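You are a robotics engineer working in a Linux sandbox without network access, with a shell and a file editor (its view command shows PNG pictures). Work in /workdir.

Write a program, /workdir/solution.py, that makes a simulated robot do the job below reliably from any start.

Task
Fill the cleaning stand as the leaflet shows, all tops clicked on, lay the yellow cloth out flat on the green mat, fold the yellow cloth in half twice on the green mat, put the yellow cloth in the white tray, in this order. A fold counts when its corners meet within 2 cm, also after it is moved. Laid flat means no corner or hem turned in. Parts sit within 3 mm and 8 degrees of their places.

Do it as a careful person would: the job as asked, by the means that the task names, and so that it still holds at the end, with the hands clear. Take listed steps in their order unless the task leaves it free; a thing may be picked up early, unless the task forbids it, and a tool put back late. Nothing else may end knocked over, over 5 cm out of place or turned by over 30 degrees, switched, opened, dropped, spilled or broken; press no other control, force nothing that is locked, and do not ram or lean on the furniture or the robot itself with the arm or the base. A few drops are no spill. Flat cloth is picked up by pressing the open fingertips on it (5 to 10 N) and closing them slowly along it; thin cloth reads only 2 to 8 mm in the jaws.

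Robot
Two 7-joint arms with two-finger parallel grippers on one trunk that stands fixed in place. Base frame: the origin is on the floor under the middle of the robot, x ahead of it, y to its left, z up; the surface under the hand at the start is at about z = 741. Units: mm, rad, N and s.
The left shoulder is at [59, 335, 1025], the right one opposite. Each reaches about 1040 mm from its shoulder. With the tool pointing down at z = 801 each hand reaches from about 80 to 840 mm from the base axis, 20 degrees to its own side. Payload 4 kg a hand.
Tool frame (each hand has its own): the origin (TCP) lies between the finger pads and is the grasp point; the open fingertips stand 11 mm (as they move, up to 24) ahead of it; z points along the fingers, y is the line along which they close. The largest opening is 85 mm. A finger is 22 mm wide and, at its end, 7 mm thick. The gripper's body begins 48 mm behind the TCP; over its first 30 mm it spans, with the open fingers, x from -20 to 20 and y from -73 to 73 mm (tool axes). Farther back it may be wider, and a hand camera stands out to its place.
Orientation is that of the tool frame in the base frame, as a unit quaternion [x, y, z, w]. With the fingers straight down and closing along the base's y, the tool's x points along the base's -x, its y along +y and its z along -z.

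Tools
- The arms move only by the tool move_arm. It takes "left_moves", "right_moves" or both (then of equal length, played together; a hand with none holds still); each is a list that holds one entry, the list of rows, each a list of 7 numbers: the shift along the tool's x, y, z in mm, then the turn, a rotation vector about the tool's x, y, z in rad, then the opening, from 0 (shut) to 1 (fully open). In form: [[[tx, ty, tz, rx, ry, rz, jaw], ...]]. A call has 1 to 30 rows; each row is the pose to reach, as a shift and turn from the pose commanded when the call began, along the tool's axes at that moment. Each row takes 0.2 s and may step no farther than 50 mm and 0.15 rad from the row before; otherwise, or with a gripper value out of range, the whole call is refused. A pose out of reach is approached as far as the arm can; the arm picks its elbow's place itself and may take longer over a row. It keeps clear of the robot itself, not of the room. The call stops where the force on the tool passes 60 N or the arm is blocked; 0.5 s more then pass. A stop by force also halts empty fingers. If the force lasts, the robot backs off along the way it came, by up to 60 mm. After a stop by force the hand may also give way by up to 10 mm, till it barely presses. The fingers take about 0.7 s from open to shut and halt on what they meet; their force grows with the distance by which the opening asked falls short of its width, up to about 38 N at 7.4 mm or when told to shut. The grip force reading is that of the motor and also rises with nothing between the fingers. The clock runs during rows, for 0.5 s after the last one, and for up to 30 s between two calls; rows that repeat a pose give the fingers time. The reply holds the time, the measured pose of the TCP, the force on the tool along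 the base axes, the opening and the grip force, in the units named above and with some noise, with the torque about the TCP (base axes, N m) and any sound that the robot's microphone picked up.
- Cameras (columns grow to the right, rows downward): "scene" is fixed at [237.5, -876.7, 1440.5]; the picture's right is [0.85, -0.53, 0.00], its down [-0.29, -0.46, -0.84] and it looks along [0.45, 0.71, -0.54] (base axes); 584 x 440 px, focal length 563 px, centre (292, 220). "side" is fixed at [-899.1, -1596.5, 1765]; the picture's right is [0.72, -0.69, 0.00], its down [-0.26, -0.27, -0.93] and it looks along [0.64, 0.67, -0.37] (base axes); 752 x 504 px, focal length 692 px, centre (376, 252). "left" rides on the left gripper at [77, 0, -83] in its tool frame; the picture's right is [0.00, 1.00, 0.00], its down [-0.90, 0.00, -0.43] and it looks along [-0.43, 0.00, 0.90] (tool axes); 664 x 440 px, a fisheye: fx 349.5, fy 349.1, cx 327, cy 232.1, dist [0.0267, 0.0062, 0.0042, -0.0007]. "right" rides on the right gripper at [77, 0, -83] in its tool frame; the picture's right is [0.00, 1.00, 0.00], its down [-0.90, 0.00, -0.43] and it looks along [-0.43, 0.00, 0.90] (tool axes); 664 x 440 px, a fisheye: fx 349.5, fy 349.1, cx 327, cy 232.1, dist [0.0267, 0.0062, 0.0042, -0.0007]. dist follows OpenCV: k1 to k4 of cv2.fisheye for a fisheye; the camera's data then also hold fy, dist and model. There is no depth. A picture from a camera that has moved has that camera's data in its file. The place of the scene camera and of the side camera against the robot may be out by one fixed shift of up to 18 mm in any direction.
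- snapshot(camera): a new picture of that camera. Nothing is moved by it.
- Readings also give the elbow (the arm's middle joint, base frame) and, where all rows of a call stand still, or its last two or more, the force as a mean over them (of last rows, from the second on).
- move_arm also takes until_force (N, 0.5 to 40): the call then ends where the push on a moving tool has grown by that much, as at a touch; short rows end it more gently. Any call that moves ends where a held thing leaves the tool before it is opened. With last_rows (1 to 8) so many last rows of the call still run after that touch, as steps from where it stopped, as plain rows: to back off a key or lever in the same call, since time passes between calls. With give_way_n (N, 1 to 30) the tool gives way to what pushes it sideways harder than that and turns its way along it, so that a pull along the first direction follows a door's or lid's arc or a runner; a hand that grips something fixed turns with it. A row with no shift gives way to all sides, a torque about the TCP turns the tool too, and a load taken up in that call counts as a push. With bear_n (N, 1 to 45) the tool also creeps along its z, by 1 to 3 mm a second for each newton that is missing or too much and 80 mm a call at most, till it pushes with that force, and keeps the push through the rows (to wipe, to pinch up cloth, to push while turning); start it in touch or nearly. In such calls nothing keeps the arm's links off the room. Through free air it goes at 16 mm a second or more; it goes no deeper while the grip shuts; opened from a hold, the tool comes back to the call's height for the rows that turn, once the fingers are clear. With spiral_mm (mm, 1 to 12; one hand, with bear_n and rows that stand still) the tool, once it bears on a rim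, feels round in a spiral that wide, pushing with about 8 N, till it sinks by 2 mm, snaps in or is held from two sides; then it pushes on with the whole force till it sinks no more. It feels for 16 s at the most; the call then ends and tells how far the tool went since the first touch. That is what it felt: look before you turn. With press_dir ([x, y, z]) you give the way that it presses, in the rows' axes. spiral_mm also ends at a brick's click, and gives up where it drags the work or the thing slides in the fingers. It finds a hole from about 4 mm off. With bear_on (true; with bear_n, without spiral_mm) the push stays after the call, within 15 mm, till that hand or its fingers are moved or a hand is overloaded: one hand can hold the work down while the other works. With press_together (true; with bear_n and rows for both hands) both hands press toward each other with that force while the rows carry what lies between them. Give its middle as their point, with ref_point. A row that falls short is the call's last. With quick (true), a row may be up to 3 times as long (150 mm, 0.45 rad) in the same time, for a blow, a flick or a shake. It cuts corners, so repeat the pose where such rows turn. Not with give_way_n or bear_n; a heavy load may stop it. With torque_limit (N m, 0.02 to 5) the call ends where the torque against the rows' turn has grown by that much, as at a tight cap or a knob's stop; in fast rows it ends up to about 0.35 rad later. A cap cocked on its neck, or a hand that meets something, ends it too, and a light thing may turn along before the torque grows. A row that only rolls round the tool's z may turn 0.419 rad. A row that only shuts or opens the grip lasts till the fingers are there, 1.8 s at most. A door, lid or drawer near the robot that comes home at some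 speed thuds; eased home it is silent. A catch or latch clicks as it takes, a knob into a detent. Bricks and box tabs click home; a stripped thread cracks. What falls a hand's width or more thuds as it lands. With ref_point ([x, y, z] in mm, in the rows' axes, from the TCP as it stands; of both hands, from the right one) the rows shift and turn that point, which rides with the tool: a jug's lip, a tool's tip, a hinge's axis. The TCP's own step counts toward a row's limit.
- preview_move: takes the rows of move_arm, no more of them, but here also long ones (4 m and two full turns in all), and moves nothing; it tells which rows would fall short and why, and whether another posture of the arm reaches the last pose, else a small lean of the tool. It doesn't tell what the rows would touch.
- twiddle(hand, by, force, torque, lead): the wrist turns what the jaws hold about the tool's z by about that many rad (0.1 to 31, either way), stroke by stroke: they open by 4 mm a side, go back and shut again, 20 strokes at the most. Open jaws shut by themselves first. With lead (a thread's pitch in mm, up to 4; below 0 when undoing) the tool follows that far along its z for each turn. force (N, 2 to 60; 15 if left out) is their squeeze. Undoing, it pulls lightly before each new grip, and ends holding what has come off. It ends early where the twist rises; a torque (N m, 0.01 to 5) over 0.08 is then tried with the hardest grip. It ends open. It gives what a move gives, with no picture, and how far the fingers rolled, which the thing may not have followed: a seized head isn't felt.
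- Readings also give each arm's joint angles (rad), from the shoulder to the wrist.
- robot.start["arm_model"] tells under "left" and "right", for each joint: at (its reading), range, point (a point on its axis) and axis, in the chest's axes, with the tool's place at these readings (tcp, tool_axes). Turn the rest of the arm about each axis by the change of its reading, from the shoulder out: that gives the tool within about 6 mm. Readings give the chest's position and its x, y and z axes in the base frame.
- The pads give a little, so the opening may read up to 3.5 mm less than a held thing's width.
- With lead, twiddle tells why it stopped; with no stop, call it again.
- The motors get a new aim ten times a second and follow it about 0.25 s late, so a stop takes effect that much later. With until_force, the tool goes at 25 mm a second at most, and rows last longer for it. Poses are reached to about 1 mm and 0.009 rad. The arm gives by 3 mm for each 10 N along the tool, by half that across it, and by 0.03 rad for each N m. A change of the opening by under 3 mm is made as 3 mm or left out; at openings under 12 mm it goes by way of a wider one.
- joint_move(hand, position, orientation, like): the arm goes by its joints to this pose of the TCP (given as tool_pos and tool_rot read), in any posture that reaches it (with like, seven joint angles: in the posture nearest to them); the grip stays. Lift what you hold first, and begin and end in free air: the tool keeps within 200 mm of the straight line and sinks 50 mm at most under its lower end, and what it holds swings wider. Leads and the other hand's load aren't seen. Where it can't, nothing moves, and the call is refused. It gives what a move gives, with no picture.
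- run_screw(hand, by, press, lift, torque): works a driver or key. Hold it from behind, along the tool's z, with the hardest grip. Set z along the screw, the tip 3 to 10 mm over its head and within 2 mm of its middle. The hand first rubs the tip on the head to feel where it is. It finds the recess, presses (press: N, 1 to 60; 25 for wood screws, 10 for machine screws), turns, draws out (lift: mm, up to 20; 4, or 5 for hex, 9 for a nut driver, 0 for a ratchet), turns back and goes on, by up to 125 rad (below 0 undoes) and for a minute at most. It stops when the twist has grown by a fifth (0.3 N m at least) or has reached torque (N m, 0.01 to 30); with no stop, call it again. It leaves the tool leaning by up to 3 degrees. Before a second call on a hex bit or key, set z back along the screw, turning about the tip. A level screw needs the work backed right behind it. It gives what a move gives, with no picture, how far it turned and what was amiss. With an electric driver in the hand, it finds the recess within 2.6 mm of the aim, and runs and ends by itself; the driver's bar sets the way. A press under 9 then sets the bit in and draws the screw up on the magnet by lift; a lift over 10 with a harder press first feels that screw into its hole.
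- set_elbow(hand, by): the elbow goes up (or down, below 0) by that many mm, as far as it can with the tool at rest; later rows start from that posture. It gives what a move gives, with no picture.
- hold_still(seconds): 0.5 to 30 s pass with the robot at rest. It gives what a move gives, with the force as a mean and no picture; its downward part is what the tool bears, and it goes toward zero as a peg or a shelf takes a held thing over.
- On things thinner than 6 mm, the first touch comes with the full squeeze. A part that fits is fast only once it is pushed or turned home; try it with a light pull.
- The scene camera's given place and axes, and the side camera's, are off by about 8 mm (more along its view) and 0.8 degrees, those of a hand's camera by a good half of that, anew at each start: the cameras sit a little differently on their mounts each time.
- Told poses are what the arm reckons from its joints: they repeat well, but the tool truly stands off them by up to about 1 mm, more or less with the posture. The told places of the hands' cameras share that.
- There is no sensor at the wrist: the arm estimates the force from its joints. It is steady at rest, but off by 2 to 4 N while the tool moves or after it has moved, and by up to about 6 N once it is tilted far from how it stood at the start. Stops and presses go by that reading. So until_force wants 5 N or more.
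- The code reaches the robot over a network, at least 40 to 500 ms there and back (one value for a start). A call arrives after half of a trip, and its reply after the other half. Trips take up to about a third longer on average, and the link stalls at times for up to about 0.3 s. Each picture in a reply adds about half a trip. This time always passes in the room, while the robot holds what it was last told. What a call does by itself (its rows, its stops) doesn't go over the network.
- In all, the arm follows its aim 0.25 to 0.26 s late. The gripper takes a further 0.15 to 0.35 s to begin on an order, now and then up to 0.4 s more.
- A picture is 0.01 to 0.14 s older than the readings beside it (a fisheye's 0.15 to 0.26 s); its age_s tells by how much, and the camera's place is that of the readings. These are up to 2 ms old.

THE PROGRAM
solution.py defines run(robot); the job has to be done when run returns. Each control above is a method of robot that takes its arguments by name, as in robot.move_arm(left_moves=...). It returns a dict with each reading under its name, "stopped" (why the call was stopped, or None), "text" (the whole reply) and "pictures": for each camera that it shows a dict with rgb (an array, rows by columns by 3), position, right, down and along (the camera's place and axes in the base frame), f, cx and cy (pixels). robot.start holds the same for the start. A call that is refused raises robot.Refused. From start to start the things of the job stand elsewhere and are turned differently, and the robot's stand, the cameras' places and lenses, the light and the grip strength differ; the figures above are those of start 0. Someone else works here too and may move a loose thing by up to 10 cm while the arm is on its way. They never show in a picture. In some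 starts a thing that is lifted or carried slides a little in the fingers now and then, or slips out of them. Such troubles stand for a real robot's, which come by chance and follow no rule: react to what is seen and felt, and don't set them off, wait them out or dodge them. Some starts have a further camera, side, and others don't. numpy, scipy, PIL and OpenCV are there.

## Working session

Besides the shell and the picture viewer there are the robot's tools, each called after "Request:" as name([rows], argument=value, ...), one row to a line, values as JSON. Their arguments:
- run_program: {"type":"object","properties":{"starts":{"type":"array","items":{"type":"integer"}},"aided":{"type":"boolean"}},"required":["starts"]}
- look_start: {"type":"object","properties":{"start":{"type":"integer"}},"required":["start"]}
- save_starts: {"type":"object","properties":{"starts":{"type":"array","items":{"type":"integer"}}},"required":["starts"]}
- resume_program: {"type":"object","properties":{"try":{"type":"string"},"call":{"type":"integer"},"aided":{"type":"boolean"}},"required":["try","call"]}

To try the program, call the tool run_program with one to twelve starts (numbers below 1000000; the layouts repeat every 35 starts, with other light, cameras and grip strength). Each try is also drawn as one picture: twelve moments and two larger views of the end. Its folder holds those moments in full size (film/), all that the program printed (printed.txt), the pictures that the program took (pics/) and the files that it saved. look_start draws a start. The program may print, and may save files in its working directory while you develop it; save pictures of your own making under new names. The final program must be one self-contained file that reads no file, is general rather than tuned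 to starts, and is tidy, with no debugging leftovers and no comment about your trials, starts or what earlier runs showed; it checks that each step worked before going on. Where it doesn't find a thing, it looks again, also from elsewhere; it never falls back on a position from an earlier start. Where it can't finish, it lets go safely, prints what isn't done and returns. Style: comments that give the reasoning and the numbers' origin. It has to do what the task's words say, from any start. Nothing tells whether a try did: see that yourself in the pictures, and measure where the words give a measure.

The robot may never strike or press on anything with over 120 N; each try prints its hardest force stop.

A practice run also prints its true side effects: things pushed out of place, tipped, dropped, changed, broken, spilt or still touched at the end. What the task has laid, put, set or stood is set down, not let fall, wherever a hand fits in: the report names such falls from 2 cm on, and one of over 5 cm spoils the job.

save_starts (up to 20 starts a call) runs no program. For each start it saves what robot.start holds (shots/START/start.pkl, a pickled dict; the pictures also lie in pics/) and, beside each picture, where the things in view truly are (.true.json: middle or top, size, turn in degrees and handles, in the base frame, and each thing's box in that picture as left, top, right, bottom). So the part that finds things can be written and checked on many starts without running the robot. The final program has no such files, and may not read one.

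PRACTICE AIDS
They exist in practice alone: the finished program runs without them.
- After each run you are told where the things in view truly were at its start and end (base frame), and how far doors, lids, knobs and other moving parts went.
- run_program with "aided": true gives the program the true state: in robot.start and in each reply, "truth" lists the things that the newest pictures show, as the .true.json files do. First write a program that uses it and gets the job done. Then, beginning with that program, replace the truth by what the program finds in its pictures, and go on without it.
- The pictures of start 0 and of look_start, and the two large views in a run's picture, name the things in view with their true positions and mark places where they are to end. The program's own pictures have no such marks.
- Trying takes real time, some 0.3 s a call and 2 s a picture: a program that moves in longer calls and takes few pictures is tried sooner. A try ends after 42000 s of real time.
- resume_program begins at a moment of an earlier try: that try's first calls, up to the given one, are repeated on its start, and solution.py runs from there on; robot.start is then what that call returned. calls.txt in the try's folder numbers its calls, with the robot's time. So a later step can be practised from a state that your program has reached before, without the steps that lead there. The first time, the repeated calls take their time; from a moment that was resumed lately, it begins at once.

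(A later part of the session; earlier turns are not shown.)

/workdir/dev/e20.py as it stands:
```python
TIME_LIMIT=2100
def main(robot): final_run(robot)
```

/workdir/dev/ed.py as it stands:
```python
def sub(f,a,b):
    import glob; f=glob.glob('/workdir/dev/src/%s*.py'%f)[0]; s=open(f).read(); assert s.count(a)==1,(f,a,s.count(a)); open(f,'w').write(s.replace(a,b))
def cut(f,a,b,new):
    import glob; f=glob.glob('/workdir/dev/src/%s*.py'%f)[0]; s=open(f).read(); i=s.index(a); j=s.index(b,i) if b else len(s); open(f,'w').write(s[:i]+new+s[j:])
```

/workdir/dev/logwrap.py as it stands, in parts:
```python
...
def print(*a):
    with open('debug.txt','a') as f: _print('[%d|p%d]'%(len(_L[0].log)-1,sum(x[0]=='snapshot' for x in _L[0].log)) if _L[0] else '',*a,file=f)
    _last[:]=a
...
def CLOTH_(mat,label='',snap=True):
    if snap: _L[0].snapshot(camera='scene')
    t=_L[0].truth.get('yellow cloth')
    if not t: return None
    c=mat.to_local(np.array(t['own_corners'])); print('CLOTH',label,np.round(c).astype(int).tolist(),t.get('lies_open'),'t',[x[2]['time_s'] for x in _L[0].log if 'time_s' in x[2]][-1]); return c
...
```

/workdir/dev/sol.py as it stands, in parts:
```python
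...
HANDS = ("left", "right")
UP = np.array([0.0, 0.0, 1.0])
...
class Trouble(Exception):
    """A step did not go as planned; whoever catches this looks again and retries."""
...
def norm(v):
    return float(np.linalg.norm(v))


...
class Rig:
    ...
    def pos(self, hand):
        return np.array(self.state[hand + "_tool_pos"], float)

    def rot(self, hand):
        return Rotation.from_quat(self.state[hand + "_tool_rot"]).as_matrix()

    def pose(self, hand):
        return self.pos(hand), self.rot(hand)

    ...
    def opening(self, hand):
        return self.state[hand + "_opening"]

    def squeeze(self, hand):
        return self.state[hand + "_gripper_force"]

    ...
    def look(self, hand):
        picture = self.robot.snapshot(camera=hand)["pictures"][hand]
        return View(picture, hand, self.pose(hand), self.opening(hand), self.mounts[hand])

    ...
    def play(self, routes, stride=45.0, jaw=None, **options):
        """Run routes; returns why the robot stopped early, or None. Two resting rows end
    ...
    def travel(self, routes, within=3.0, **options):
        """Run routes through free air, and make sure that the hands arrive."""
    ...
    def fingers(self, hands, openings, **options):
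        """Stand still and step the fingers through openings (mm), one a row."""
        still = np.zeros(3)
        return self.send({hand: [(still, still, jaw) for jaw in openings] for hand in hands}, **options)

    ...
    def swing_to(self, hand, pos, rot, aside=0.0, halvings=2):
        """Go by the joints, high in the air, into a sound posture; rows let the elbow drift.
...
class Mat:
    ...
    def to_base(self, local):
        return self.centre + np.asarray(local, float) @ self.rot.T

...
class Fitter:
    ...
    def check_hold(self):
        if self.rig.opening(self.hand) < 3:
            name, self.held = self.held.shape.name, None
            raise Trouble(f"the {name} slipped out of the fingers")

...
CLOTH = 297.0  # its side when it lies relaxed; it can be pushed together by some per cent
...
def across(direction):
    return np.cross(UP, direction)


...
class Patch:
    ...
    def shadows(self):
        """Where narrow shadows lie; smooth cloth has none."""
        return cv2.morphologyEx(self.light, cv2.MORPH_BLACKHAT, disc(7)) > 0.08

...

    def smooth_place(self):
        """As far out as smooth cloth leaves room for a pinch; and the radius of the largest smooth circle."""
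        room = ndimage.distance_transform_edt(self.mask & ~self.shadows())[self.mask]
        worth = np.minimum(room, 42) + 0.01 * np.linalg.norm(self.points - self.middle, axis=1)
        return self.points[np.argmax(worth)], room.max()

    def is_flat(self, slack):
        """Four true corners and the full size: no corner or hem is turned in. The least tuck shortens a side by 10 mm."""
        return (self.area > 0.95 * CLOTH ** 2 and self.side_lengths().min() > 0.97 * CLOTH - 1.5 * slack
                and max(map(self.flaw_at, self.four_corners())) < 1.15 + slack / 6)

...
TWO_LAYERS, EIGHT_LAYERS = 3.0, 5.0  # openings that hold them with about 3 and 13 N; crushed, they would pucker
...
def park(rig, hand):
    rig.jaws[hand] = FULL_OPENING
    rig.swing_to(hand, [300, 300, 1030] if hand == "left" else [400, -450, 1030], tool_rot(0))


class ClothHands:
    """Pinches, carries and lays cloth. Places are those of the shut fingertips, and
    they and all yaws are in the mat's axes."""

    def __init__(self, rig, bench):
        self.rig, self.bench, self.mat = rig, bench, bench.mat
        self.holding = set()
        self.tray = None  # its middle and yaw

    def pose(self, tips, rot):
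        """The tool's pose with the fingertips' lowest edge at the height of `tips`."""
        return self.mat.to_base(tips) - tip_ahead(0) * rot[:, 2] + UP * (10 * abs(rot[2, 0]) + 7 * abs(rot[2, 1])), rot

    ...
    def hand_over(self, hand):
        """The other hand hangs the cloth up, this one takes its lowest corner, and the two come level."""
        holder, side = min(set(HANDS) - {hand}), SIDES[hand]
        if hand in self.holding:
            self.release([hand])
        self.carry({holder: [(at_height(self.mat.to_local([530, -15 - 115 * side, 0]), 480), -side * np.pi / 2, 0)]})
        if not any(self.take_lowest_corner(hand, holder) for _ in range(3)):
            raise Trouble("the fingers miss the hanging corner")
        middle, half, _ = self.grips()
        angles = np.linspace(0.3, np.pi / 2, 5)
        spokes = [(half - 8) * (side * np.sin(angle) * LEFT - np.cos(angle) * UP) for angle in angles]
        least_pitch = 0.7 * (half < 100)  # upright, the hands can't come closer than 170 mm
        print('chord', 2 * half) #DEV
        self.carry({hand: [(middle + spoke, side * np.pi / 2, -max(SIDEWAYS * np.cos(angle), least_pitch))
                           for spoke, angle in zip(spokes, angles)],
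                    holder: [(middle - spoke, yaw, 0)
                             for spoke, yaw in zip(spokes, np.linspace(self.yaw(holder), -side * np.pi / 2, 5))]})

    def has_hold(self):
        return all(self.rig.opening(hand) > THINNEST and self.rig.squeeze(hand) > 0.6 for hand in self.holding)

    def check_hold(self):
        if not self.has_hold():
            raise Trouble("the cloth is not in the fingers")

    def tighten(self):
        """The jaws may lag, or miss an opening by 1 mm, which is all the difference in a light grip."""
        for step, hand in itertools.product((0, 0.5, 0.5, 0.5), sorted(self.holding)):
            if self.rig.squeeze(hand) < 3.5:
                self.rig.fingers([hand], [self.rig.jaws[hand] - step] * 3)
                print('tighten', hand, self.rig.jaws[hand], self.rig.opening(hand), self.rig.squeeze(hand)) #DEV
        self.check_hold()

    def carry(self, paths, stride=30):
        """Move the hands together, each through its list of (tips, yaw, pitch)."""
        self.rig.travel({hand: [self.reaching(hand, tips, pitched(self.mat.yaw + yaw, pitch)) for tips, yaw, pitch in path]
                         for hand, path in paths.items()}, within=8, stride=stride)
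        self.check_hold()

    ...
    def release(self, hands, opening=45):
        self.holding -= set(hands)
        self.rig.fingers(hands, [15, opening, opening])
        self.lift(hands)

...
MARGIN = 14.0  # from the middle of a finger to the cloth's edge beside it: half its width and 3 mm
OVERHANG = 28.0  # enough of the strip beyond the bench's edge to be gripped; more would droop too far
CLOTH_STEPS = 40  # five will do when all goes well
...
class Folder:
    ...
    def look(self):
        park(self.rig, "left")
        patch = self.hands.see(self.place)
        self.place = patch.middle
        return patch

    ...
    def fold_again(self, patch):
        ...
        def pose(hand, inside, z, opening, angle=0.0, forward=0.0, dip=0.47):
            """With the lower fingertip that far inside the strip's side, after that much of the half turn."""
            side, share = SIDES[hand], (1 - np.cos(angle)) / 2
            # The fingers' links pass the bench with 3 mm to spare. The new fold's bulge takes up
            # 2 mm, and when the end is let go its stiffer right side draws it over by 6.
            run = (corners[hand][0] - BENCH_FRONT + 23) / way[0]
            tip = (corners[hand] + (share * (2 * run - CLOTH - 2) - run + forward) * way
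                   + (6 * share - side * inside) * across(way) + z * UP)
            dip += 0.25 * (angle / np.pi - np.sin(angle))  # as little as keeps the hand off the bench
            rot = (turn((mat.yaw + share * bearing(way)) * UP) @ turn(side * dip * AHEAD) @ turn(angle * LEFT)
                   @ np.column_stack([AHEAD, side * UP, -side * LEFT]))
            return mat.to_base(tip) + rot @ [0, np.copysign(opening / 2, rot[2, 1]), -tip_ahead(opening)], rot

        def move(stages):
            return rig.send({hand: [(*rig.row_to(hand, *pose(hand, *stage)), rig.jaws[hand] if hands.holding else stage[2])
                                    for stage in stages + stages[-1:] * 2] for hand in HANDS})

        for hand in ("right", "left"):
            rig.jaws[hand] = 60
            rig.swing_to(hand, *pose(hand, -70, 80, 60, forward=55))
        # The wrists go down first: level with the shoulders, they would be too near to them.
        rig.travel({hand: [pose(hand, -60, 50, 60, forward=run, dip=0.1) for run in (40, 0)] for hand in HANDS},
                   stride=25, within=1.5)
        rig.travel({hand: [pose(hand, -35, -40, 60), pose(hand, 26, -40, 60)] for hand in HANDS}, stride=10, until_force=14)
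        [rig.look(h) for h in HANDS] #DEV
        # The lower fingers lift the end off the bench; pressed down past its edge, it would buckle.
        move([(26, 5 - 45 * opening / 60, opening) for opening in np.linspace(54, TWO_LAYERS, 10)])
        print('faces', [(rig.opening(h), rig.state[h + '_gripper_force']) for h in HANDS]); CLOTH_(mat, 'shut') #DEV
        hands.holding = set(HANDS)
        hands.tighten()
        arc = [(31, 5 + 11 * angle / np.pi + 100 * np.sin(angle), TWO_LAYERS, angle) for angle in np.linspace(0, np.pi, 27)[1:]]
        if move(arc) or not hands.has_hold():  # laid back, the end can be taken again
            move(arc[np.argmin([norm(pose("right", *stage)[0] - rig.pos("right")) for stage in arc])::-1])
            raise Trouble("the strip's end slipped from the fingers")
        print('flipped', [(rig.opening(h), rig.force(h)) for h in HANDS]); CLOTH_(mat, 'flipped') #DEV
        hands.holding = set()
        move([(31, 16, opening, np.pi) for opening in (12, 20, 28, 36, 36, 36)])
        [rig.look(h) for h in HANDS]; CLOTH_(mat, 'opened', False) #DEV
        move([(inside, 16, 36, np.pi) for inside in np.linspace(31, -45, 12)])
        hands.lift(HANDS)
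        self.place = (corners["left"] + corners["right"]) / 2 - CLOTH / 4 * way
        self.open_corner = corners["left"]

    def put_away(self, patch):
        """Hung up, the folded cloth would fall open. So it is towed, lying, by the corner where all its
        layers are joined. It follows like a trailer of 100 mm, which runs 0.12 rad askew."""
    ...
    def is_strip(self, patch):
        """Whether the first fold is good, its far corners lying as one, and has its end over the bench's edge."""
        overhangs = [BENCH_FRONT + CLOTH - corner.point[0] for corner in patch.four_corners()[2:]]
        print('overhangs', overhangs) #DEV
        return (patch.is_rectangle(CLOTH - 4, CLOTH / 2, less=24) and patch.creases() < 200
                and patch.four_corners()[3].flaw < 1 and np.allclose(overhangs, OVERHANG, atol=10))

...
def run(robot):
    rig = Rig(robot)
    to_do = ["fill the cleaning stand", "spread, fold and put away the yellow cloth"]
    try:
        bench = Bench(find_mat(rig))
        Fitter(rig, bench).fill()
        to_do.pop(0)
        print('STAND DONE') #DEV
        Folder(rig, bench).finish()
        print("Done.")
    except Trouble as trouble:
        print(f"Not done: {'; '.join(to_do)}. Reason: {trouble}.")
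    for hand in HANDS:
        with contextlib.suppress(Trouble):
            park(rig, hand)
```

View /workdir/view/a.png

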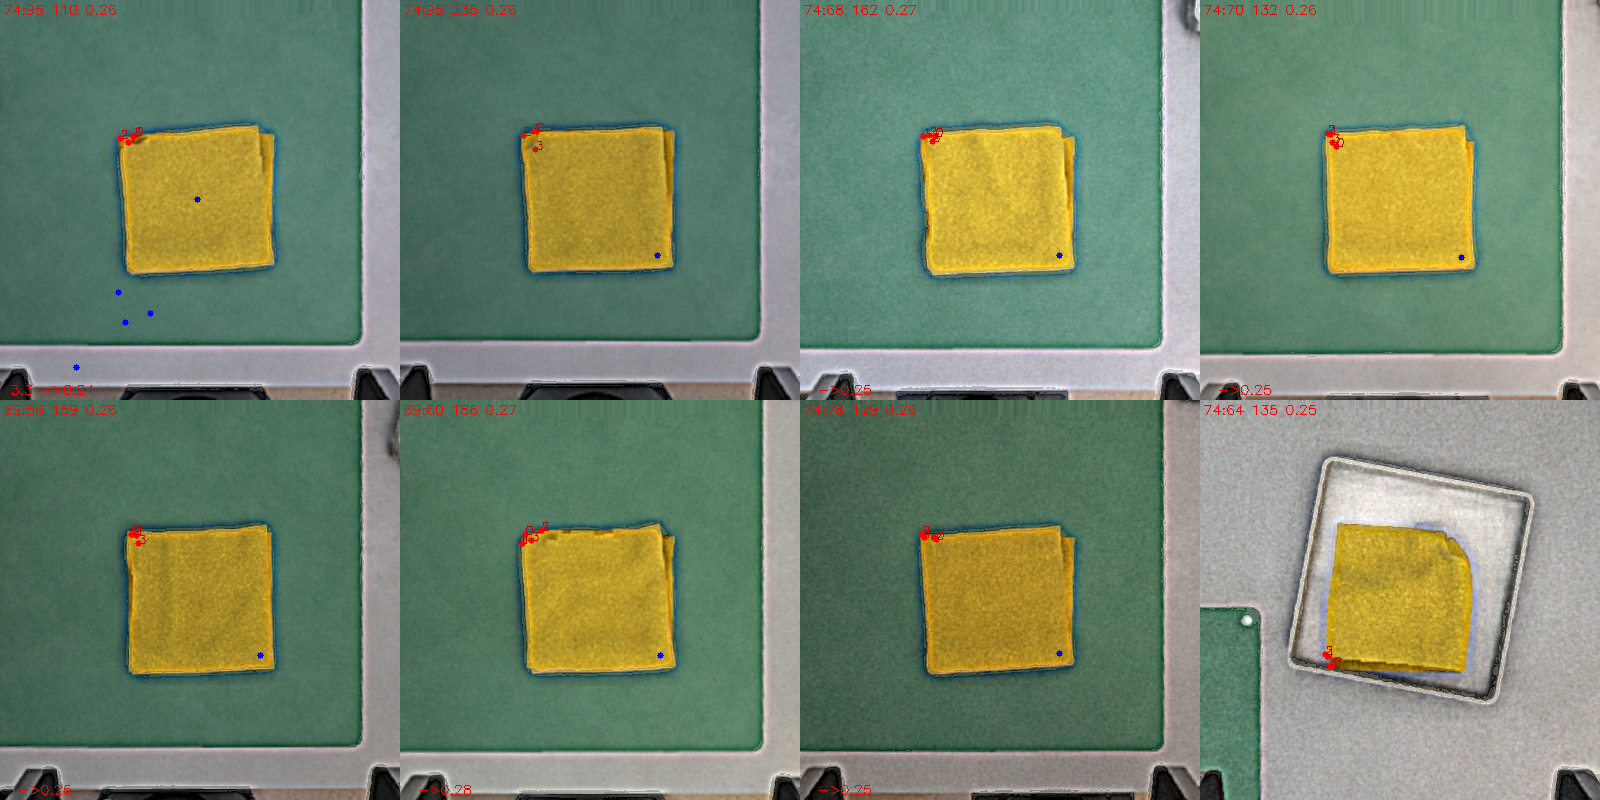

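```bash
cd /workdir && cat > /tmp/ed4.py <<'EOF'
import sys; sys.path.insert(0,'/workdir/dev')
from ed import *
sub('80',"OVERHANG = 28.0","OVERHANG = 25.0")
sub('80','''            # The fingers' links pass the bench with 3 mm to spare. The new fold's bulge takes up
            # 2 mm, and when the end is let go its stiffer right side draws it over by 6.
''','''            # The fingers' links pass the bench with 3 mm to spare, and the new fold's bulge takes up 2 mm.
''')
sub('80','''            tip = (corners[hand] + (share * (2 * run - CLOTH - 2) - run + forward) * way
                   + (6 * share - side * inside) * across(way) + z * UP)
''','''            tip = corners[hand] + (share * (2 * run - CLOTH - 2) - run + forward) * way - side * inside * across(way)
''')
sub('80',"return mat.to_base(tip) + rot @","return mat.to_base(tip + z * UP) + rot @")
cut('80','''        for hand in ("right", "left"):
            rig.jaws[hand] = 60''',"        print('flipped'",'''        # The wrists go down first: level with the shoulders, they would be too near to them.
        way_in = {hand: [pose(hand, -70, 80, 60, forward=55), pose(hand, -60, 50, 60, forward=40, dip=0.1),
                         pose(hand, -60, 50, 60, dip=0.1)] for hand in HANDS}
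        arc = [(31, 5 + 11 * angle / np.pi + 100 * np.sin(angle), TWO_LAYERS, angle) for angle in np.linspace(0, np.pi, 27)[1:]]
        for hand in ("right", "left"):
            rig.jaws[hand] = 60
            rig.swing_to(hand, *way_in[hand][0])
        rig.travel(way_in, stride=25, within=1.5)
        try:
            rig.travel({hand: [pose(hand, -35, -40, 60), pose(hand, 26, -40, 60)] for hand in HANDS}, stride=10, until_force=14)
            [rig.look(h) for h in HANDS] #DEV
            # The lower fingers lift the end off the bench; pressed down past its edge, it would buckle.
            move([(26, 5 - 45 * opening / 60, opening) for opening in np.linspace(54, TWO_LAYERS, 10)])
            print('faces', [(rig.opening(h), rig.state[h + '_gripper_force']) for h in HANDS]); CLOTH_(mat, 'shut') #DEV
            hands.holding = set(HANDS)
            hands.tighten()
            if move(arc[:ARC_TEST]) or not hands.has_hold() or ARC_TEST < 99:  # laid back, the end can be taken again
                move(arc[np.argmin([norm(pose("right", *stage)[0] - rig.pos("right")) for stage in arc])::-1])
                raise Trouble("the strip's end slipped from the fingers")
        except Trouble:
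            hands.holding = set()
            rig.fingers(HANDS, [60])
            rig.play({hand: [(rig.pos(hand) - 70 * rig.rot(hand)[:, 2], rig.rot(hand)), *way_in[hand][::-1]] for hand in HANDS}, 20)
            raise
''')
sub('80',"np.allclose(overhangs, OVERHANG, atol=10)","np.allclose(overhangs, OVERHANG + 1, atol=9)")
cut('75',"    def tighten(self):","    def carry(self",'''    def tighten(self):
        """For a light grip. The jaws may lag, miss the opening by 1 mm, or at first squeeze hard and then grip anew."""
        rig = self.rig
        for step, hand in itertools.product((0, 0.5, 0.5, 0, 0.5, 0, 0), sorted(self.holding)):
            if not 2.8 < rig.squeeze(hand) < 22:
                rig.fingers([hand], [rig.jaws[hand] - step * (rig.squeeze(hand) < 22)] * 8)
                print('tighten', hand, self.rig.jaws[hand], self.rig.opening(hand), self.rig.squeeze(hand)) #DEV
        self.check_hold()

''')
sub('75','''                self.release([hand])
            if keepers:
                park(rig, hand)
        for hand in sorted(HANDS, key=lambda hand: rig.pos(hand)[0]):
            park(rig, hand)
''','''                self.release([hand])
                if keepers:
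                    park(rig, hand)
        park_both(rig)
''')
sub('75','''class ClothHands:''','''def park_both(rig):
    for hand in sorted(HANDS, key=lambda hand: rig.pos(hand)[0]):
        with contextlib.suppress(Trouble):
            park(rig, hand)


class ClothHands:''')
sub('90','''    for hand in HANDS:
        with contextlib.suppress(Trouble):
            park(rig, hand)
''','''    park_both(rig)
''')
cut('70',"    def smooth_place(self):","    def is_flat",'''    def smooth_place(self):
        """As far out as smooth cloth leaves room for a pinch, best to the far left, where a
        folded cloth has its corners; and the radius of the largest smooth circle."""
        room = ndimage.distance_transform_edt(self.mask & ~self.shadows())[self.mask]
        worth = np.minimum(room, 42) + 0.01 * np.linalg.norm(self.points - self.middle + [10, 20, 0], axis=1)
        return self.points[np.argmax(worth)], room.max()

''')
EOF
python3 /tmp/ed4.py; echo "ARC_TEST=99" >> dev/logwrap.py; dev/build.sh dev/e20.py; for s in 63 64 67 70 71 77 78 95; do echo "## $s"; awk '/STAND DONE/{exit} /TROUBLE|rouble/' runs/074_start$s/debug.txt | cut -c1-160; done; cat dev/e11.py dev/res.sh dev/_p.py
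```

```text
## 63
[76|p20] TROUBLE the spray bottle has slid in the fingers
## 64
[157|p41] TROUBLE the spray cap is no longer where it was
## 67
[205|p51] TROUBLE the dropper cap is no longer where it was
[275|p66] TROUBLE stopped in row 15 (left hand): the held thing left the tool; the commanded pose is now the measured one
## 70
[159|p41] TROUBLE the spray cap is no longer where it was
## 71
[220|p54] TROUBLE there is no way to grip the dropper cap
## 77
[158|p41] TROUBLE the spray cap is no longer where it was
## 78
[218|p54] TROUBLE there is no way to grip the dropper cap
[298|p70] TROUBLE the left elbow would come too near the wall
[323|p77] TROUBLE the left elbow would come too near the wall
## 95
[159|p42] TROUBLE the spray cap is no longer where it was
def main(robot):
    rig,mat=setup(robot); B=Bench(mat); B.stand=Stand(mat.to_base([70,330,28]),mat.yaw-np.pi/2); F=Folder(rig,B); F.place=np.array([-20,-10,0.]); F.folds=FOLDS
    if FOLDS==1: F.place=np.array([-125,-30,0.])
    if FOLDS<2 and STEPS<3-FOLDS: F.hands.tray=(np.array([250,-350,0.]),0)
    if RELAY: F.hands.tray=F.find_tray(); F.spread(F.look())
    for k in range(STEPS):
        print('=====',k,F.folds,rig.state['time_s'])
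        if F.step(False): print('DONE',k); return
    P=F.look(); P.is_rectangle(CLOTH/2,CLOTH/2)
#!/bin/bash
# res.sh RUN:START exp.py : build with that run's calibration embedded
cd /workdir; python3 - "$1" > dev/_res.py <<'P'
import sys,pickle; sys.path.insert(0,'dev')
from pics import *
t=sys.argv[1]; s=log(t)[0][2]; m,mo=pickle.load(open(rundir(t)+'/cal.pkl','rb'))
print('''
def setup(robot):
    robot.start=dict(robot.start); robot.start['arm_model']=%r; robot.log[0][2]['arm_model']=robot.start['arm_model']
    rig=Rig(robot); mat=Mat(*%r); rig.mounts={h:np.array(v) for h,v in %r.items()}
    rig.wall_y = min(mat.to_base([x, WALL, 0])[1] for x in (-450, -150)); SAVE(mat,rig.mounts)
    for h in HANDS: rig.jaws[h]=0 if rig.opening(h)<12 else rig.opening(h)
    return rig,mat
'''%(s['arm_model'],m.tolist(),{h:v.tolist() for h,v in mo.items()}))
P
dev/build.sh dev/_res.py "${@:2}"
RUBS=[(10,6,[0]*6+list(range(0,41,4))),(20,2,[0]*8+list(range(0,41,4)))]
```

```bash
cd /workdir && cat dev/src/60_fitter.py
```

```text
# ---------------------------------------------------------------- filling the stand

# A quarter turn of a part between two grips is split unevenly: leaning by 35 degrees with
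# the camera underneath, or by 55 with it on top, the hand stays 25 mm off the bench.
TIPPING = (np.radians(55), np.radians(-35))
FINGER_GAPS = (7.0, 3.5)  # on each side of a part while the fingers pass it: usual, and in a tight spot
HIGH = 210.0  # a height of the TCP from which the arm can swing freely over the filled stand


class Fitter:
    """Fills the stand with the left hand. A held part is kept in the tool's frame."""

    hand = "left"

    def __init__(self, rig, bench):
        self.rig, self.bench, self.mat = rig, bench, bench.mat
        self.arm = rig.arms[self.hand]
        self.held, self.unclicked = None, set()
        self.tried = []  # the tool's axes in the grips that were begun since a part was last caught

    def in_hand(self):
        return self.held and self.held.carried(TOOL_FRAME, self.rig.pose(self.hand))

    def rise(self, height):
        """Go straight up until the TCP is at least that high above the bench."""
        pos, rot = self.rig.pose(self.hand)
        heights = [z for z in (self.mat.z + min(height, 160), self.mat.z + height) if z > pos[2] + 5]
        if heights:
            self.rig.travel({self.hand: [(self.arm.within_reach(at_height(pos, z), rot) if z > self.mat.z + 160
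                                          else at_height(pos, z), rot) for z in heights]}, within=8)

    def survey(self, attempt=0):
        """Look at the left half of the bench from several sides, and differently each time."""
        self.rise(HIGH)
        views = []
        for x, y, yaw, pitch in ((-70, 320, -0.3, 0.25), (-50, 290, -1.57, 0.1), (-50, 340, -1.4, -0.35),
                                 (-70, 330, -2.2, -0.15), (-60, 60, -1.2, 0.1), (60, 150, -2.0, -0.2))[:6 if attempt else 4]:
            target = self.mat.to_base([x, y, 0] + 30 * np.sign(attempt) * heading(2.4 * attempt))
            views.append(self.rig.look_at(self.hand, target, 360, pitched(self.mat.yaw + yaw, pitch)))
        self.bench.survey(views)

    def swing_over(self, pos, rot):
        self.rise(HIGH)
        off_wall = self.mat.rot[:, 1] * min(WALL - 130 - self.mat.to_local(pos)[1], 0)
        self.rig.swing_to(self.hand, at_height(pos + off_wall, self.mat.z + HIGH), rot)

    def way_across(self, pos, rot):
        """Up, across and down to a pose, as low as clears everything: less far to fall."""
        start, cloud, opening = self.rig.pose(self.hand), self.bench.cloud(), self.rig.opening(self.hand)
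        shares = np.linspace(0, 1, 12 + int(norm(pos - start[0]) / 20))
        for z in max(start[0][2], pos[2]) + np.arange(0, 170, 10):
            ends = (at_height(start[0], z), start[1]), (at_height(pos, z), rot)
            # No height helps against the wall, so the need is no more than the wall leaves.
            if all(self.bench.clearance(pose, opening, cloud, self.held)
                   >= min(10, self.bench.clearance(pose, opening, cloud[:0]))
                   and not (self.held and self.held.carried(TOOL_FRAME, pose).lowest() < self.mat.z + 10)
                   for pose in (self.arm.between(*ends, share) for share in shares)):
                break
        way = [self.arm.between(*ends, share) for share in np.linspace(0, 1, 6)[1:-1]]
        way = [(p + self.mat.rot[:, 1] * min(self.bench.wall_gap((p, r), opening) - 25, 0), r) for p, r in way]
        # The arm cuts corners unless it pauses at them.
        return [ends[0], ends[0], *way, ends[1], ends[1], (pos, rot)]

    def cross(self, pos, rot):
        route = {self.hand: self.way_across(pos, rot)}
        if not self.rig.spares_wall(self.rig.steps(route, 45.0)[self.hand], margin=25):
            self.swing_over(pos, rot)
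            route = {self.hand: self.way_across(pos, rot)}
        self.rig.travel(route)

    def grip_pose(self, part, yaw, pitch, roll):
        shape = part.shape
        rot = turn(part.axis * roll) @ pitched(yaw, pitch)
        tipping = pitch in TIPPING
        if tipping:  # less deep, so that the pads' corners clear the bench after the turn too
            reach = shape.grip + 3
            tips = part.at(reach if rot[:, 2] @ part.axis < 0 else shape.height - reach)
        else:
            tips = part.at(shape.grip) if part.upright else part.at(shape.grip + 6) + 8 * rot[:, 2]
        lowest = tips[2] - 11 * abs(rot[2, 0]) - (shape.radius + 14) * abs(rot[2, 1])
        way_out = rot[:, 0] / rot[2, 0] if tipping else UP
        tips = tips + way_out * max(self.mat.ground(tips) + 1.5 - lowest, 0)
        return tips - tip_ahead(2 * shape.radius) * rot[:, 2], rot

    def plan_grip(self, part):
        """The handiest grip that has room, as position, rotation and opening; None if there
        is none. One that lets a lying part be stood up is best."""
        if part.lying:
            to_foot = bearing(-part.axis)
            ways = [(to_foot + side * np.pi + skew, pitch, roll,
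                     (0 if pitch in TIPPING else 3 + 3 * abs(pitch)) + 12 * abs(skew) + 20 * abs(roll))
                    for side in (0, 1) for pitch in (TIPPING[side], 0, -0.25, -0.45, 0.3)
                    for skew in (0, -0.3, 0.3) for roll in (0, -0.12, 0.12, -0.22, 0.22)]
        else:
            ways = [(self.mat.yaw - np.pi / 2 + off, pitch, 0, 1.5 * abs(off) + 10 * abs(pitch) * part.upright)
                    for off in np.arange(-0.8, 2.9, 0.2)
                    for pitch in ((0, -0.15, -0.3, -0.42, 0.2) if part.upright else TIPPING)]
        cloud, best = self.bench.cloud(part.shape), (-np.inf, None)
        for yaw, pitch, roll, cost in sorted(ways, key=lambda way: way[3]):
            pos, rot = self.grip_pose(part, yaw, pitch, roll)
            cost += 20 * (sum(np.allclose(rot, other, atol=0.15) for other in self.tried) // 2)
            for gap in FINGER_GAPS:
                # Room is worth a unit of cost for each mm, up to 12 mm outside the fingers.
                if 12 + gap - cost <= best[0]:
                    continue
                opening = 2 * (part.shape.radius + gap)
                room = min(self.bench.clearance((pos + UP * height, rot), opening, cloud) for height in (0, 20, 45))
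                worth = min(room, 12, 3 * room - 8) + gap - cost
                if room > 0 and worth > best[0] and all(self.rig.can_work_at(self.hand, pos + UP * height, rot)
                                                        for height in (0, 100)):
                    best = (worth, (pos, rot, opening))
                    note = (yaw, pitch, roll, room, gap) #DEV
        if best[1]: print('grip plan', np.array(note)) #DEV
        return best[1]

    def close_look(self, shape, pos, rot):
        """Look at a loose part from just above: it may have been moved meanwhile."""
        part, cloud = self.bench.loose[shape], self.bench.cloud()
        pos = at_height(pos, part.cloud()[:, 2].max() + 50)
        while pos[2] < self.mat.z + HIGH and self.bench.clearance((pos, rot), self.rig.opening(self.hand), cloud) < 0:
            pos[2] += 15
        self.cross(pos, rot)
        view = self.rig.look(self.hand)
        seen = self.bench.sight(part, [view], sliding(part))
        if not seen:
            raise Trouble(f"the {shape.name} is no longer where it was")
        self.bench.loose[shape] = right_way_round(seen, view)
        return self.bench.loose[shape]

    def approach(self, shape):
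        """Bring the hand over a loose part; returns the pose in which to grip it."""
        for _ in range(3):
            part = self.bench.loose[shape]
            if not (grip := self.plan_grip(part)):
                break
            pos, rot, self.rig.jaws[self.hand] = grip
            self.tried.append(rot)
            self.swing_over(pos, rot)
            if shape in CAPS and part.lying and rot[2, 0] < -0.5:  # the camera would see neither end
                yaw = yaw_and_lean(rot)[0]
                self.close_look(shape, pos + 25 * heading(yaw), tool_rot(yaw))
            seen = self.close_look(shape, pos, rot)
            if seen.axis @ part.axis > 0.98:
                return pos + seen.at(shape.grip + 6) - part.at(shape.grip + 6), rot
        raise Trouble(f"there is no way to grip the {shape.name}")

    def pick(self, shape):
        rig, hand, width = self.rig, self.hand, 2 * shape.radius
        pos, rot = self.approach(shape)
        rig.go(hand, at_height(pos, rig.pos(hand)[2] - 15), rot)
        if rig.feel(hand, pos, rot, force=8, stride=5):
            print('touched at', rig.pos(hand) - pos, rig.force(hand)) #DEV
            if rig.pos(hand)[2] > pos[2] + 3:
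                raise Trouble(f"the hand met something on its way to the {shape.name}")
            rig.go(hand, rig.pos(hand) + UP, rot)
        rig.fingers([hand], [width + 4, width + 1, 0, 0])
        print('closed', rig.opening(hand)) #DEV
        if abs(rig.opening(hand) - (width - 1)) > 3.5:
            raise Trouble(f"the fingers did not close on the {shape.name}")
        # Closing centres the part between the pads and lines it up with them.
        local = self.bench.loose.pop(shape).carried(rig.pose(hand), TOOL_FRAME)
        self.held, self.tried = Part(shape, local.foot * [1, 0, 1], unit(local.axis * [1, 0, 1])), []

    def slide_in_hand(self, view):
        """How far the held part appears to have slid along the pads. From the camera's
        slant, sinking looks the same, so this only tells whether the grip is as planned."""
        shape, part, (x, y, _) = self.held.shape, self.in_hand(), view.tool_rot.T
        freedoms = [np.r_[x, 0, 0, 0]]
        if shape not in (*CAPS, GLUE):  # these show too short a stretch of paint to tell a tilt
            freedoms.append(np.r_[0, 0, 0, y * 2 / shape.height])
        seen, _, share = Matcher(shape, [view], [view.own_fingers() & (shape is NOZZLE)]).settle(part, freedoms)
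        print('in hand', shape.name, '%.1f foot %.1f' % ((seen.middle - part.middle) @ x, (seen.foot - part.foot) @ x), '%.1f deg share %.2f' % (np.degrees(swing(part.axis, seen.axis) @ y), share), ERR(part)) #DEV
        return (seen.foot - part.foot) @ x if share > 0.4 else np.inf

    def check_hold(self):
        if self.rig.opening(self.hand) < 3:
            name, self.held = self.held.shape.name, None
            raise Trouble(f"the {name} slipped out of the fingers")

    def upright_pitch(self):
        """The tool's pitch at which the held part stands upright."""
        return np.arctan2(self.held.axis[0], -self.held.axis[2])

    def let_go(self):
        self.held = None
        opening = self.rig.opening(self.hand)
        self.rig.fingers([self.hand], [opening + 4, opening + 14])

    def set_down(self):
        """Put the held part on the mat: upright if this grip allows it, else lying so that
        the next grip will."""
        rig, hand, shape = self.rig, self.hand, self.held.shape
        spot = self.bench.free_spot(rig.pos(hand))
        pitch = self.upright_pitch()
        if not TIPPING[1] - 0.15 < pitch < TIPPING[0] + 0.15:
            pitch -= np.sign(pitch) * (np.pi / 2 - shape.rest_pitch)
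        # The hand leans across the arm, where it needs no extra reach.
        rot = pitched(self.arm.outward(spot) - np.pi / 2, np.clip(pitch, TIPPING[1] - 0.15, TIPPING[0] + 0.1))
        part = self.held.carried(TOOL_FRAME, (np.zeros(3), rot))
        pos = spot - at_height(part.middle, part.lowest())
        self.cross(pos + 12 * UP, rot)
        self.check_hold()
        rig.feel(hand, pos - 10 * UP, rot, stride=2)
        print('set down at', rig.pos(hand) - pos) #DEV
        part = self.in_hand()
        self.bench.loose[shape] = (Part(shape, part.foot) if part.upright else part).resting_on(self.mat.z)
        self.let_go()
        self.rise(HIGH)

    def look_into_stand(self, shape):
        """Views of a part's place from both sides, past its neighbours."""
        stand, seat, views = self.bench.stand, self.bench.seat(shape).foot, []
        along = heading(stand.yaw)
        self.rig.jaws[self.hand] = FULL_OPENING
        self.swing_over(seat, tool_rot(stand.yaw))
        for side in (-1, 1):
            place = at_height(seat + 55 * side * np.cross(UP, along) + 10 * along, self.mat.z + 165)
            self.rig.go(self.hand, self.arm.within_reach(place, tool_rot(stand.yaw)), within=20)
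            views.append(self.rig.look(self.hand))
        return views

    def push_from_above(self, shape, foot):
        """For a top too tight for the pads' friction: the shut fingertips press on a cap's lid,
        or on the nozzle's cone just above its shoulder. Tells whether the top clicked."""
        rig, hand, clicks = self.rig, self.hand, self.rig.clicks
        rot = tool_rot(self.bench.stand.yaw)
        home = foot + UP * ((15 if shape is NOZZLE else shape.height) + tip_ahead(0))
        rig.go(hand, home + 30 * UP, rot, within=1)
        rig.go(hand, home + (TOPS[shape][2] + 4) * UP, rot, within=1)
        rig.fingers([hand], [0])
        rig.feel(hand, home - 3 * UP, rot, stride=3)
        rig.press(hand, 54, home[2] - 4)  # push fits take 45 N at most; the robot stops at 60
        self.let_go()
        self.rise(HIGH)
        return rig.clicks > clicks

    def fit(self, place):
        """Put the held part into its hole, or onto its body, which stands at `place`."""
        rig, hand, bench, shape = self.rig, self.hand, self.bench, self.held.shape
        body, height, tight = TOPS.get(shape, (shape, shape.height - HOLE_DEPTH, 0.0))
        entry = UP * (body.height - height)
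        # The fingers close across the stand, and the camera looks from its narrow end.
        rot = pitched(bench.stand.yaw, self.upright_pitch())
        to_tcp = -rot @ self.held.foot
        beside = -45 * np.cross(UP, heading(bench.stand.yaw))
        self.cross(bench.seat(shape).foot + entry + 15 * UP + to_tcp + beside, rot)
        self.check_hold()
        view = rig.look(hand)
        if abs(self.slide_in_hand(view)) > 3:
            raise Trouble(f"the {shape.name} has slid in the fingers")
        if shape in TOPS:
            seen = bench.seen_seated(body, [view], self.in_hand())
            if not seen or norm((seen.foot - place)[:2]) > 6:
                raise Trouble(f"the {body.name} is no longer where it was")
        else:
            place = bench.find_hole(body, view, self.in_hand())
        home = at_height(place, bench.seat(shape).foot[2]) + to_tcp
        rig.travel({hand: [(home + entry + 15 * UP, rot)] * 2 + [(home + entry + 7 * UP, rot)]}, within=0.6)
        rig.look(hand); print('above', ERR(self.in_hand()), TRUE(shape), TRUE(body), place) #DEV
        clicks = rig.clicks
        for force in (6, 10):  # a graze, or the force reading's own error, may stop the first
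            rig.feel(hand, home - 6 * UP, rot, force, stride=3)
            print('touch', rig.pos(hand) - home, rig.state.get('heard')) #DEV
            self.check_hold()
            if rig.pos(hand)[2] < home[2] + tight + 2.5:
                break
        else:
            raise Trouble(f"the {shape.name} caught on its way in")
        if shape in TOPS and rig.clicks == clicks:
            rig.press(hand, 48, home[2] - 2.5)
        self.let_go()
        bench.placed.add(shape)
        bench.fitted.add(shape)
        if shape in TOPS and rig.clicks == clicks:
            self.unclicked.add(shape)
            if self.push_from_above(shape, home - to_tcp):
                self.unclicked.remove(shape)
        self.rise(HIGH)
        self.confirm(shape, [rig.look(hand)])
        print('placed', TRUE(shape), TRUE(body)) #DEV

    def confirm(self, shape, views):
        """See that a part is in its place, with a closer look if these views don't show it."""
        bench = self.bench
        part = bench.seen_seated(shape, views) or bench.seen_seated(shape, self.look_into_stand(shape))
        if not part:
            bench.fitted.remove(shape)
            self.unclicked.discard(shape)
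            raise Trouble(f"the {shape.name} is not in its place")
        return part

    def inspect(self):
        """A last look at the whole stand; a top in its place vouches for the body under it."""
        views = self.look_into_stand(GLUE)
        for shape in (BRUSH, *TOPS):
            part = self.confirm(shape, views)
            if shape in self.unclicked:
                self.rig.jaws[self.hand] = 2 * shape.radius
                self.swing_over(part.foot, tool_rot(self.bench.stand.yaw))
                if not self.push_from_above(shape, part.foot):
                    raise Trouble(f"the {shape.name} has not clicked on")
                self.unclicked.remove(shape)
        self.rise(HIGH)

    def put_in_place(self, shape):
        """One go at a part: fit it if it stands, else bring it a step nearer to standing."""
        bench = self.bench
        if shape not in bench.loose:
            raise Trouble(f"the {shape.name} is not in view")
        part, place = bench.loose[shape], None
        if not self.plan_grip(part):  # hemmed in, so its nearest neighbour has to make way
            others = [other for other in bench.loose.values() if other is not part and self.plan_grip(other)]
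            self.pick(min(others, key=lambda other: norm(other.middle - part.middle), default=part).shape)
            self.set_down()
            return
        if shape in TOPS and part.upright:
            place = bench.find_body(TOPS[shape][0], self.look_into_stand(shape))
        self.pick(shape)
        if abs(self.upright_pitch()) < 0.5:
            self.fit(place)
        else:
            self.set_down()

    def recover(self, attempt):
        """Put down whatever is held, get clear, and look at everything again."""
        if self.held and self.rig.opening(self.hand) > 3:
            self.rise(min(self.rig.pos(self.hand)[2] - self.mat.z + 40, HIGH))
            self.set_down()
        self.held = None
        if self.rig.jaws[self.hand] == 0:
            self.let_go()
        self.survey(attempt)

    def fill(self):
        setbacks, lost = [], True
        # Nine parts of up to three grips each, and some to spare for slips.
        for _ in range(45):
            try:
                if lost:
                    self.recover(len(setbacks))
                    lost = False
                if not (missing := self.bench.missing()):
                    return self.inspect()
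                print('=====', missing[0].name, len(setbacks), self.rig.state['time_s']) #DEV
                self.put_in_place(missing[0])
            except Trouble as trouble:
                print('TROUBLE', trouble) #DEV
                setbacks, lost = setbacks + [str(trouble)], True
                if setbacks.count(str(trouble)) > 5:
                    raise
        raise Trouble("the stand takes too many tries")
```

```bash
cd /workdir && awk '/STAND DONE/{exit} {print}' runs/074_start78/debug.txt | awk -F'[\\[|]' '$2>=205' | grep -v "press \[" | cut -c1-170 | head -70
```

```text
[206|p51] sight dropper cap [-0.6  -0.25  0.  ] share 0.95 ERR [ 0.2 -0.2  0.4] tilt 90/90
[206|p51] mouth 0.87 -0.47 ERR [ 0.2 -0.2  0.4] tilt 90/90
[206|p51] grip plan [ 4.77 -0.61  0.   23.26  7.  ]
[211|p52] sight dropper cap [ 0.4  -0.75  0.  ] share 0.94 ERR [ 0.6 -0.9  0.4] tilt 90/90
[211|p52] mouth 1.08 0.61 ERR [ 0.6 -0.9  0.4] tilt 90/90
[213|p53] sight dropper cap [-0.15 -0.15  0.  ] share 0.94 ERR [ 0.5 -1.1  0.4] tilt 90/90
[213|p53] mouth 0.80 0.81 ERR [ 0.5 -1.1  0.4] tilt 90/90
[213|p53] grip plan [-1.5   0.    0.   28.36  7.  ]
[218|p54] sight dropper cap [-0.25  1.    0.  ] share 0.95 ERR [ 0.2 -0.1  0.4] tilt 90/90
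[218|p54] mouth 0.89 -0.47 ERR [ 0.2 -0.1  0.4] tilt 90/90
[218|p54] TROUBLE there is no way to grip the dropper cap
[237|p60] stand 0.6651578 ERR [ 0.3 -1.7 -0.1] yaw -1.3
[237|p60] search dropper cap share 0.87 ERR [0.8 0.1 0.4] tilt 90/90
[237|p60] search blower nozzle share 0.78 ERR [ 0.8  0.2 -0.1] tilt 90/90
[237|p60] SURVEY [('dropper cap', 'ERR [0.8 0.1 0.4] tilt 90/90')] []
[237|p60] ===== dropper cap 1 525.8
[237|p60] grip plan [ 1.64  0.    0.   29.79  7.  ]
[237|p60] grip plan [ 1.64  0.    0.   29.79  7.  ]
[241|p61] sight dropper cap [-0.15 -0.6   0.  ] share 0.93 ERR [ 0.7 -0.5  0.4] tilt 90/90
[241|p61] mouth 1.24 0.46 ERR [ 0.7 -0.5  0.4] tilt 90/90
[244|p61] closed 16.6
[247|p61] set down at [-0.08  0.17  0.1 ]
[249|p61] ===== dropper cap 1 573.1
[249|p61] grip plan [ 4.52 -0.61  0.   39.09  7.  ]
[249|p61] grip plan [ 4.52 -0.61  0.   39.09  7.  ]
[253|p62] sight dropper cap [-1.4  -0.25  0.  ] share 0.96 ERR [-0.1  0.2  0.4] tilt 90/90
[253|p62] mouth 1.19 0.61 ERR [-0.1  0.2  0.4] tilt 90/90
[255|p63] sight dropper cap [-0.15 -0.15  0.  ] share 0.96 ERR [-0.2  0.1  0.4] tilt 90/90
[255|p63] mouth 1.07 0.82 ERR [-0.2  0.1  0.4] tilt 90/90
[258|p63] closed 16.3
[263|p63] set down at [-0.05  1.09  2.5 ]
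[265|p63] ===== dropper cap 1 613.9
[265|p63] grip plan [-1.68  0.    0.   75.94  7.  ]
[271|p65] sight spray bottle [-2.    3.25  0.  ] share 0.89 ERR [ 0.5  1.2 -0.1] tilt 0/0
[271|p65] sight blower bulb [-1.4   2.15  0.  ] share 0.95 ERR [0.3 0.7 0.4] tilt 0/0
[271|p65] sight glue remover [0.4  2.25 0.  ] share 1.35 ERR [ 0.3  1.8 -0.1] tilt 0/0
[271|p65] sight swab tube [2.  0.6 0. ] share 0.64 ERR [ 0.   1.  -0.1] tilt 0/0
[271|p65] sight lens brush [2.15 0.6  0.  ] share 0.69 ERR [-0.1  0.3  0.4] tilt 0/0
[271|p65] align [-0.35 -1.05  0.58 -0.15  0.12 -0.43 -0.53  1.1   0.16  0.99] ERR [ 0.2  0.2 -0.1] yaw 0.4
[271|p65] grip plan [-1.68  0.    0.   75.94  7.  ]
[276|p66] sight dropper cap [-0.15 -0.6   0.  ] share 0.96 ERR [ 0.2 -0.2  0.4] tilt 0/0
[276|p66] mouth 1.03 0.89 ERR [ 0.2 -0.2  0.4] tilt 0/0
[279|p66] closed 16.6
[281|p67] in hand dropper cap 0.4 foot 0.4 0.0 deg share 0.94 ERR [0.3 0.2 0. ] tilt 0/0
[281|p67] sight glue remover [0.  0.6 0. ] share 1.54 ERR [ 0.4  2.  -0.1] tilt 0/0
[283|p68] above ERR [0.3 0.  0.5] tilt 0/0 ([687.0, 393.0, 838.0], 0) ([687.0, 391.0, 787.0], 0) [687.26 392.78 752.92]
[284|p68] touch [ 1.03 -0.54  1.7 ] None
[292|p69] sight dropper cap [-0.75  1.    0.  ] share 0.89 ERR [-0.4  1.4  0.4] tilt 0/0
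[292|p69] placed ([687.0, 392.0, 815.0], 0) ([687.0, 392.0, 787.0], 0)
[292|p69] ===== blower nozzle 1 665.8
[292|p69] grip plan [ 2.72 -0.61  0.12 36.73  7.  ]
[292|p69] grip plan [ 2.72 -0.61  0.12 36.73  7.  ]
[298|p70] sight blower nozzle [-1.45  1.    0.  ] share 0.84 ERR [-0.6  1.2 -0.1] tilt 90/90
[298|p70] TROUBLE the left elbow would come too near the wall
[317|p76] stand 0.7606417 ERR [ 0.5  0.3 -0.1] yaw -0.1
[317|p76] search blower nozzle share 0.78 ERR [ 1.   0.  -0.1] tilt 90/90
[317|p76] SURVEY [] []
[317|p76] ===== blower nozzle 2 723.0
[317|p76] grip plan [ 2.71 -0.61  0.12 36.73  7.  ]
[317|p76] grip plan [ 2.71 -0.61  0.12 36.73  7.  ]
[323|p77] sight blower nozzle [-1.55  1.15  0.  ] share 0.85 ERR [-0.5  1.2 -0.1] tilt 90/90
[323|p77] TROUBLE the left elbow would come too near the wall
[342|p83] stand 0.77939546 ERR [ 0.5  0.3 -0.1] yaw -0.1
[342|p83] search blower nozzle share 0.80 ERR [ 1.   0.4 -0.1] tilt 90/90
[342|p83] SURVEY [] []
[342|p83] ===== blower nozzle 3 786.1
[342|p83] grip plan [-0.42  0.    0.   71.46  7.  ]
[342|p83] grip plan [-0.42  0.    0.   71.46  7.  ]
[346|p84] sight blower nozzle [-0.75 -0.25  0.  ] share 0.81 ERR [ 0.3  0.1 -0.1] tilt 90/90
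[349|p84] closed 15.7
```

```bash
cd /workdir && grep -n "def right_way_round" -A22 dev/src/45_partsight.py; grep -n "right_way_round" dev/src/*.py; cat runs/0{5,6,7}*/debug.txt | grep "] mouth" | awk '{d=$4-$3; if (d>-0.12 && d<0.3) print d, $0}' | sort -g | cut -c1-90 | head -50
```

```text
152:def right_way_round(part, view):
153-    """The part, reversed if it is a cap and the view shows its mouth at the other end."""
154-    facing = unit(view.pos - part.middle) @ part.axis
155-    if part.shape not in CAPS or abs(facing) < 0.3:
156-        return part
157-    # A mouth is dark within a lighter rim. A lid's edge may catch the light too, but not on
158-    # the side that is turned away from the camera.
159-    end, aside = part.at(part.shape.height * (facing > 0)), unit(np.cross(part.axis, view.pos - part.middle))
160-    arc = np.array([turn(part.axis * angle) @ aside for angle in np.linspace(0.5, np.pi - 0.5, 11)])
161-    radii = part.shape.radius * np.linspace(0, 1, 21)[:, None, None]
162-    vivid = sample(view.value * view.saturation, view.project(end + radii * arc)).mean(axis=1)
163-    is_open = vivid[:10].min() < 0.86 * vivid[14:].max()
164-    print('mouth %.2f %.2f' % (vivid[:10].min() / vivid[14:].max(), facing), ERR(part)) #DEV
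165-    return part.reversed() if is_open == (facing > 0) else part
dev/src/45_partsight.py:152:def right_way_round(part, view):
dev/src/60_fitter.py:128:        self.bench.loose[shape] = right_way_round(seen, view)
-0.11 [156|p41] mouth 0.99 0.88 ERR [-0.1  0.9  1.2] tilt 0/0
-0.11 [156|p41] mouth 1.00 0.89 ERR [-0.  -0.  -0.3] tilt 0/0
-0.11 [157|p41] mouth 1.00 0.89 ERR [ 0.5 -1.  -0.9] tilt 0/0
-0.11 [157|p41] mouth 1.00 0.89 ERR [ 0.7  0.5 -1.2] tilt 0/0
-0.11 [157|p41] mouth 1.00 0.89 ERR [-0.3 -0.6  0.7] tilt 0/0
-0.11 [158|p41] mouth 0.99 0.88 ERR [ 0.1  0.4 -0.3] tilt 0/0
-0.11 [158|p41] mouth 0.99 0.88 ERR [ 0.3 -0.3 -0.2] tilt 0/0
-0.11 [159|p41] mouth 1.00 0.89 ERR [ 0.   1.1 -0.6] tilt 0/0
-0.11 [159|p41] mouth 1.00 0.89 ERR [ 0.5  0.7 -0.8] tilt 0/0
-0.11 [159|p41] mouth 1.00 0.89 ERR [ 1.5  1.1 -0.5] tilt 0/0
-0.11 [159|p41] mouth 1.00 0.89 ERR [-0.4  1.2 -0.2] tilt 0/0
-0.11 [181|p48] mouth 1.00 0.89 ERR [ 0.7 -0.3  0.8] tilt 0/0
-0.11 [184|p47] mouth 1.00 0.89 ERR [ 0.2 -0.7 -0.5] tilt 0/0
-0.11 [189|p47] mouth 0.99 0.88 ERR [-0.6  0.2 -0.7] tilt 0/0
-0.11 [194|p49] mouth 1.00 0.89 ERR [0.4 0.6 0.4] tilt 0/0
-0.11 [200|p48] mouth 0.99 0.88 ERR [ 0.1 -0.   0.3] tilt 0/0
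-0.11 [210|p54] mouth 0.99 0.88 ERR [ 0.1  0.5 -0.4] tilt 0/0
-0.11 [234|p55] mouth 0.99 0.88 ERR [-0.2 -0.3 -0.8] tilt 0/0
-0.11 [239|p55] mouth 1.01 0.90 ERR [-0.4  0.3 -0.2] tilt 0/0
-0.11 [249|p61] mouth 1.01 0.90 ERR [-0.1  0.3 -1.4] tilt 0/0
-0.11 [252|p62] mouth 0.98 0.87 ERR [-0.5 -0.2 -0.9] tilt 0/0
-0.11 [258|p62] mouth 1.00 0.89 ERR [ 0.1 -0.6 -0.1] tilt 0/0
-0.11 [258|p64] mouth 1.00 0.89 ERR [1.1 0.3 0.5] tilt 0/0
-0.11 [260|p64] mouth 1.00 0.89 ERR [-0.1 -0.3 -0.2] tilt 0/0
-0.11 [272|p65] mouth 1.00 0.89 ERR [ 0.2 -1.6 -0.2] tilt 0/0
-0.11 [300|p72] mouth 1.00 0.89 ERR [ 0.   0.3 -1.4] tilt 0/0
-0.1 [154|p41] mouth 0.99 0.89 ERR [ 0.2 -0.2 -0.4] tilt 0/0
-0.1 [156|p41] mouth 0.99 0.89 ERR [ 0.  -0.  -0.5] tilt 0/0
-0.1 [157|p41] mouth 0.98 0.88 ERR [ 2.  -1.1  0.4] tilt 0/0
-0.1 [157|p41] mouth 0.99 0.89 ERR [ 0.1 -0.4 -0.6] tilt 0/0
-0.1 [157|p41] mouth 0.99 0.89 ERR [-0.4  0.5 -0.7] tilt 0/0
-0.1 [158|p41] mouth 0.99 0.89 ERR [ 0.3  0.5 -0.1] tilt 0/0
-0.1 [183|p47] mouth 0.98 0.88 ERR [ 0.4 -0.6 -0.9] tilt 0/0
-0.1 [187|p47] mouth 0.99 0.89 ERR [0.9 0.2 0.2] tilt 0/0
-0.1 [187|p47] mouth 1.00 0.90 ERR [-0.7 -0.3 -0.7] tilt 0/0
-0.1 [201|p53] mouth 0.99 0.89 ERR [ 0.4  0.5 -0.9] tilt 0/0
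-0.1 [254|p59] mouth 0.98 0.88 ERR [ 0.9 -0.7 -0.3] tilt 0/0
-0.09 [172|p42] mouth 0.98 0.89 ERR [-0.6  0.2  0.3] tilt 0/0
-0.09 [183|p47] mouth 0.98 0.89 ERR [ 0.2 -0.3 -0.2] tilt 0/0
-0.09 [187|p47] mouth 0.98 0.89 ERR [-0.   0.6 -0.8] tilt 0/0
-0.09 [187|p50] mouth 0.98 0.89 ERR [ 0.7  0.9 -0. ] tilt 0/0
-0.09 [187|p50] mouth 0.98 0.89 ERR [ 0.7 -0.1 -0.7] tilt 0/0
-0.09 [222|p55] mouth 0.98 0.89 ERR [-0.3  0.1  0.4] tilt 0/0
-0.07 [180|p47] mouth 0.94 0.87 ERR [ 0.5  0.4 -0.4] tilt 0/0
-0.07 [185|p47] mouth 0.95 0.88 ERR [-0.2 -0.3 -1.1] tilt 0/0
-0.07 [210|p53] mouth 0.89 0.82 ERR [-0.5 -1.4 -1. ] tilt 90/90
-0.04 [212|p53] mouth 0.86 0.82 ERR [-0.5 -1.5 -0.8] tilt 90/90
0.01 [213|p53] mouth 0.80 0.81 ERR [ 0.5 -1.1  0.4] tilt 90/90
0.07 [207|p52] mouth 0.76 0.83 ERR [ 1.  -0.2 -0.1] tilt 90/90
0.11 [215|p53] mouth 0.71 0.82 ERR [ 2.9 -0.4 -0.6] tilt 90/90
```

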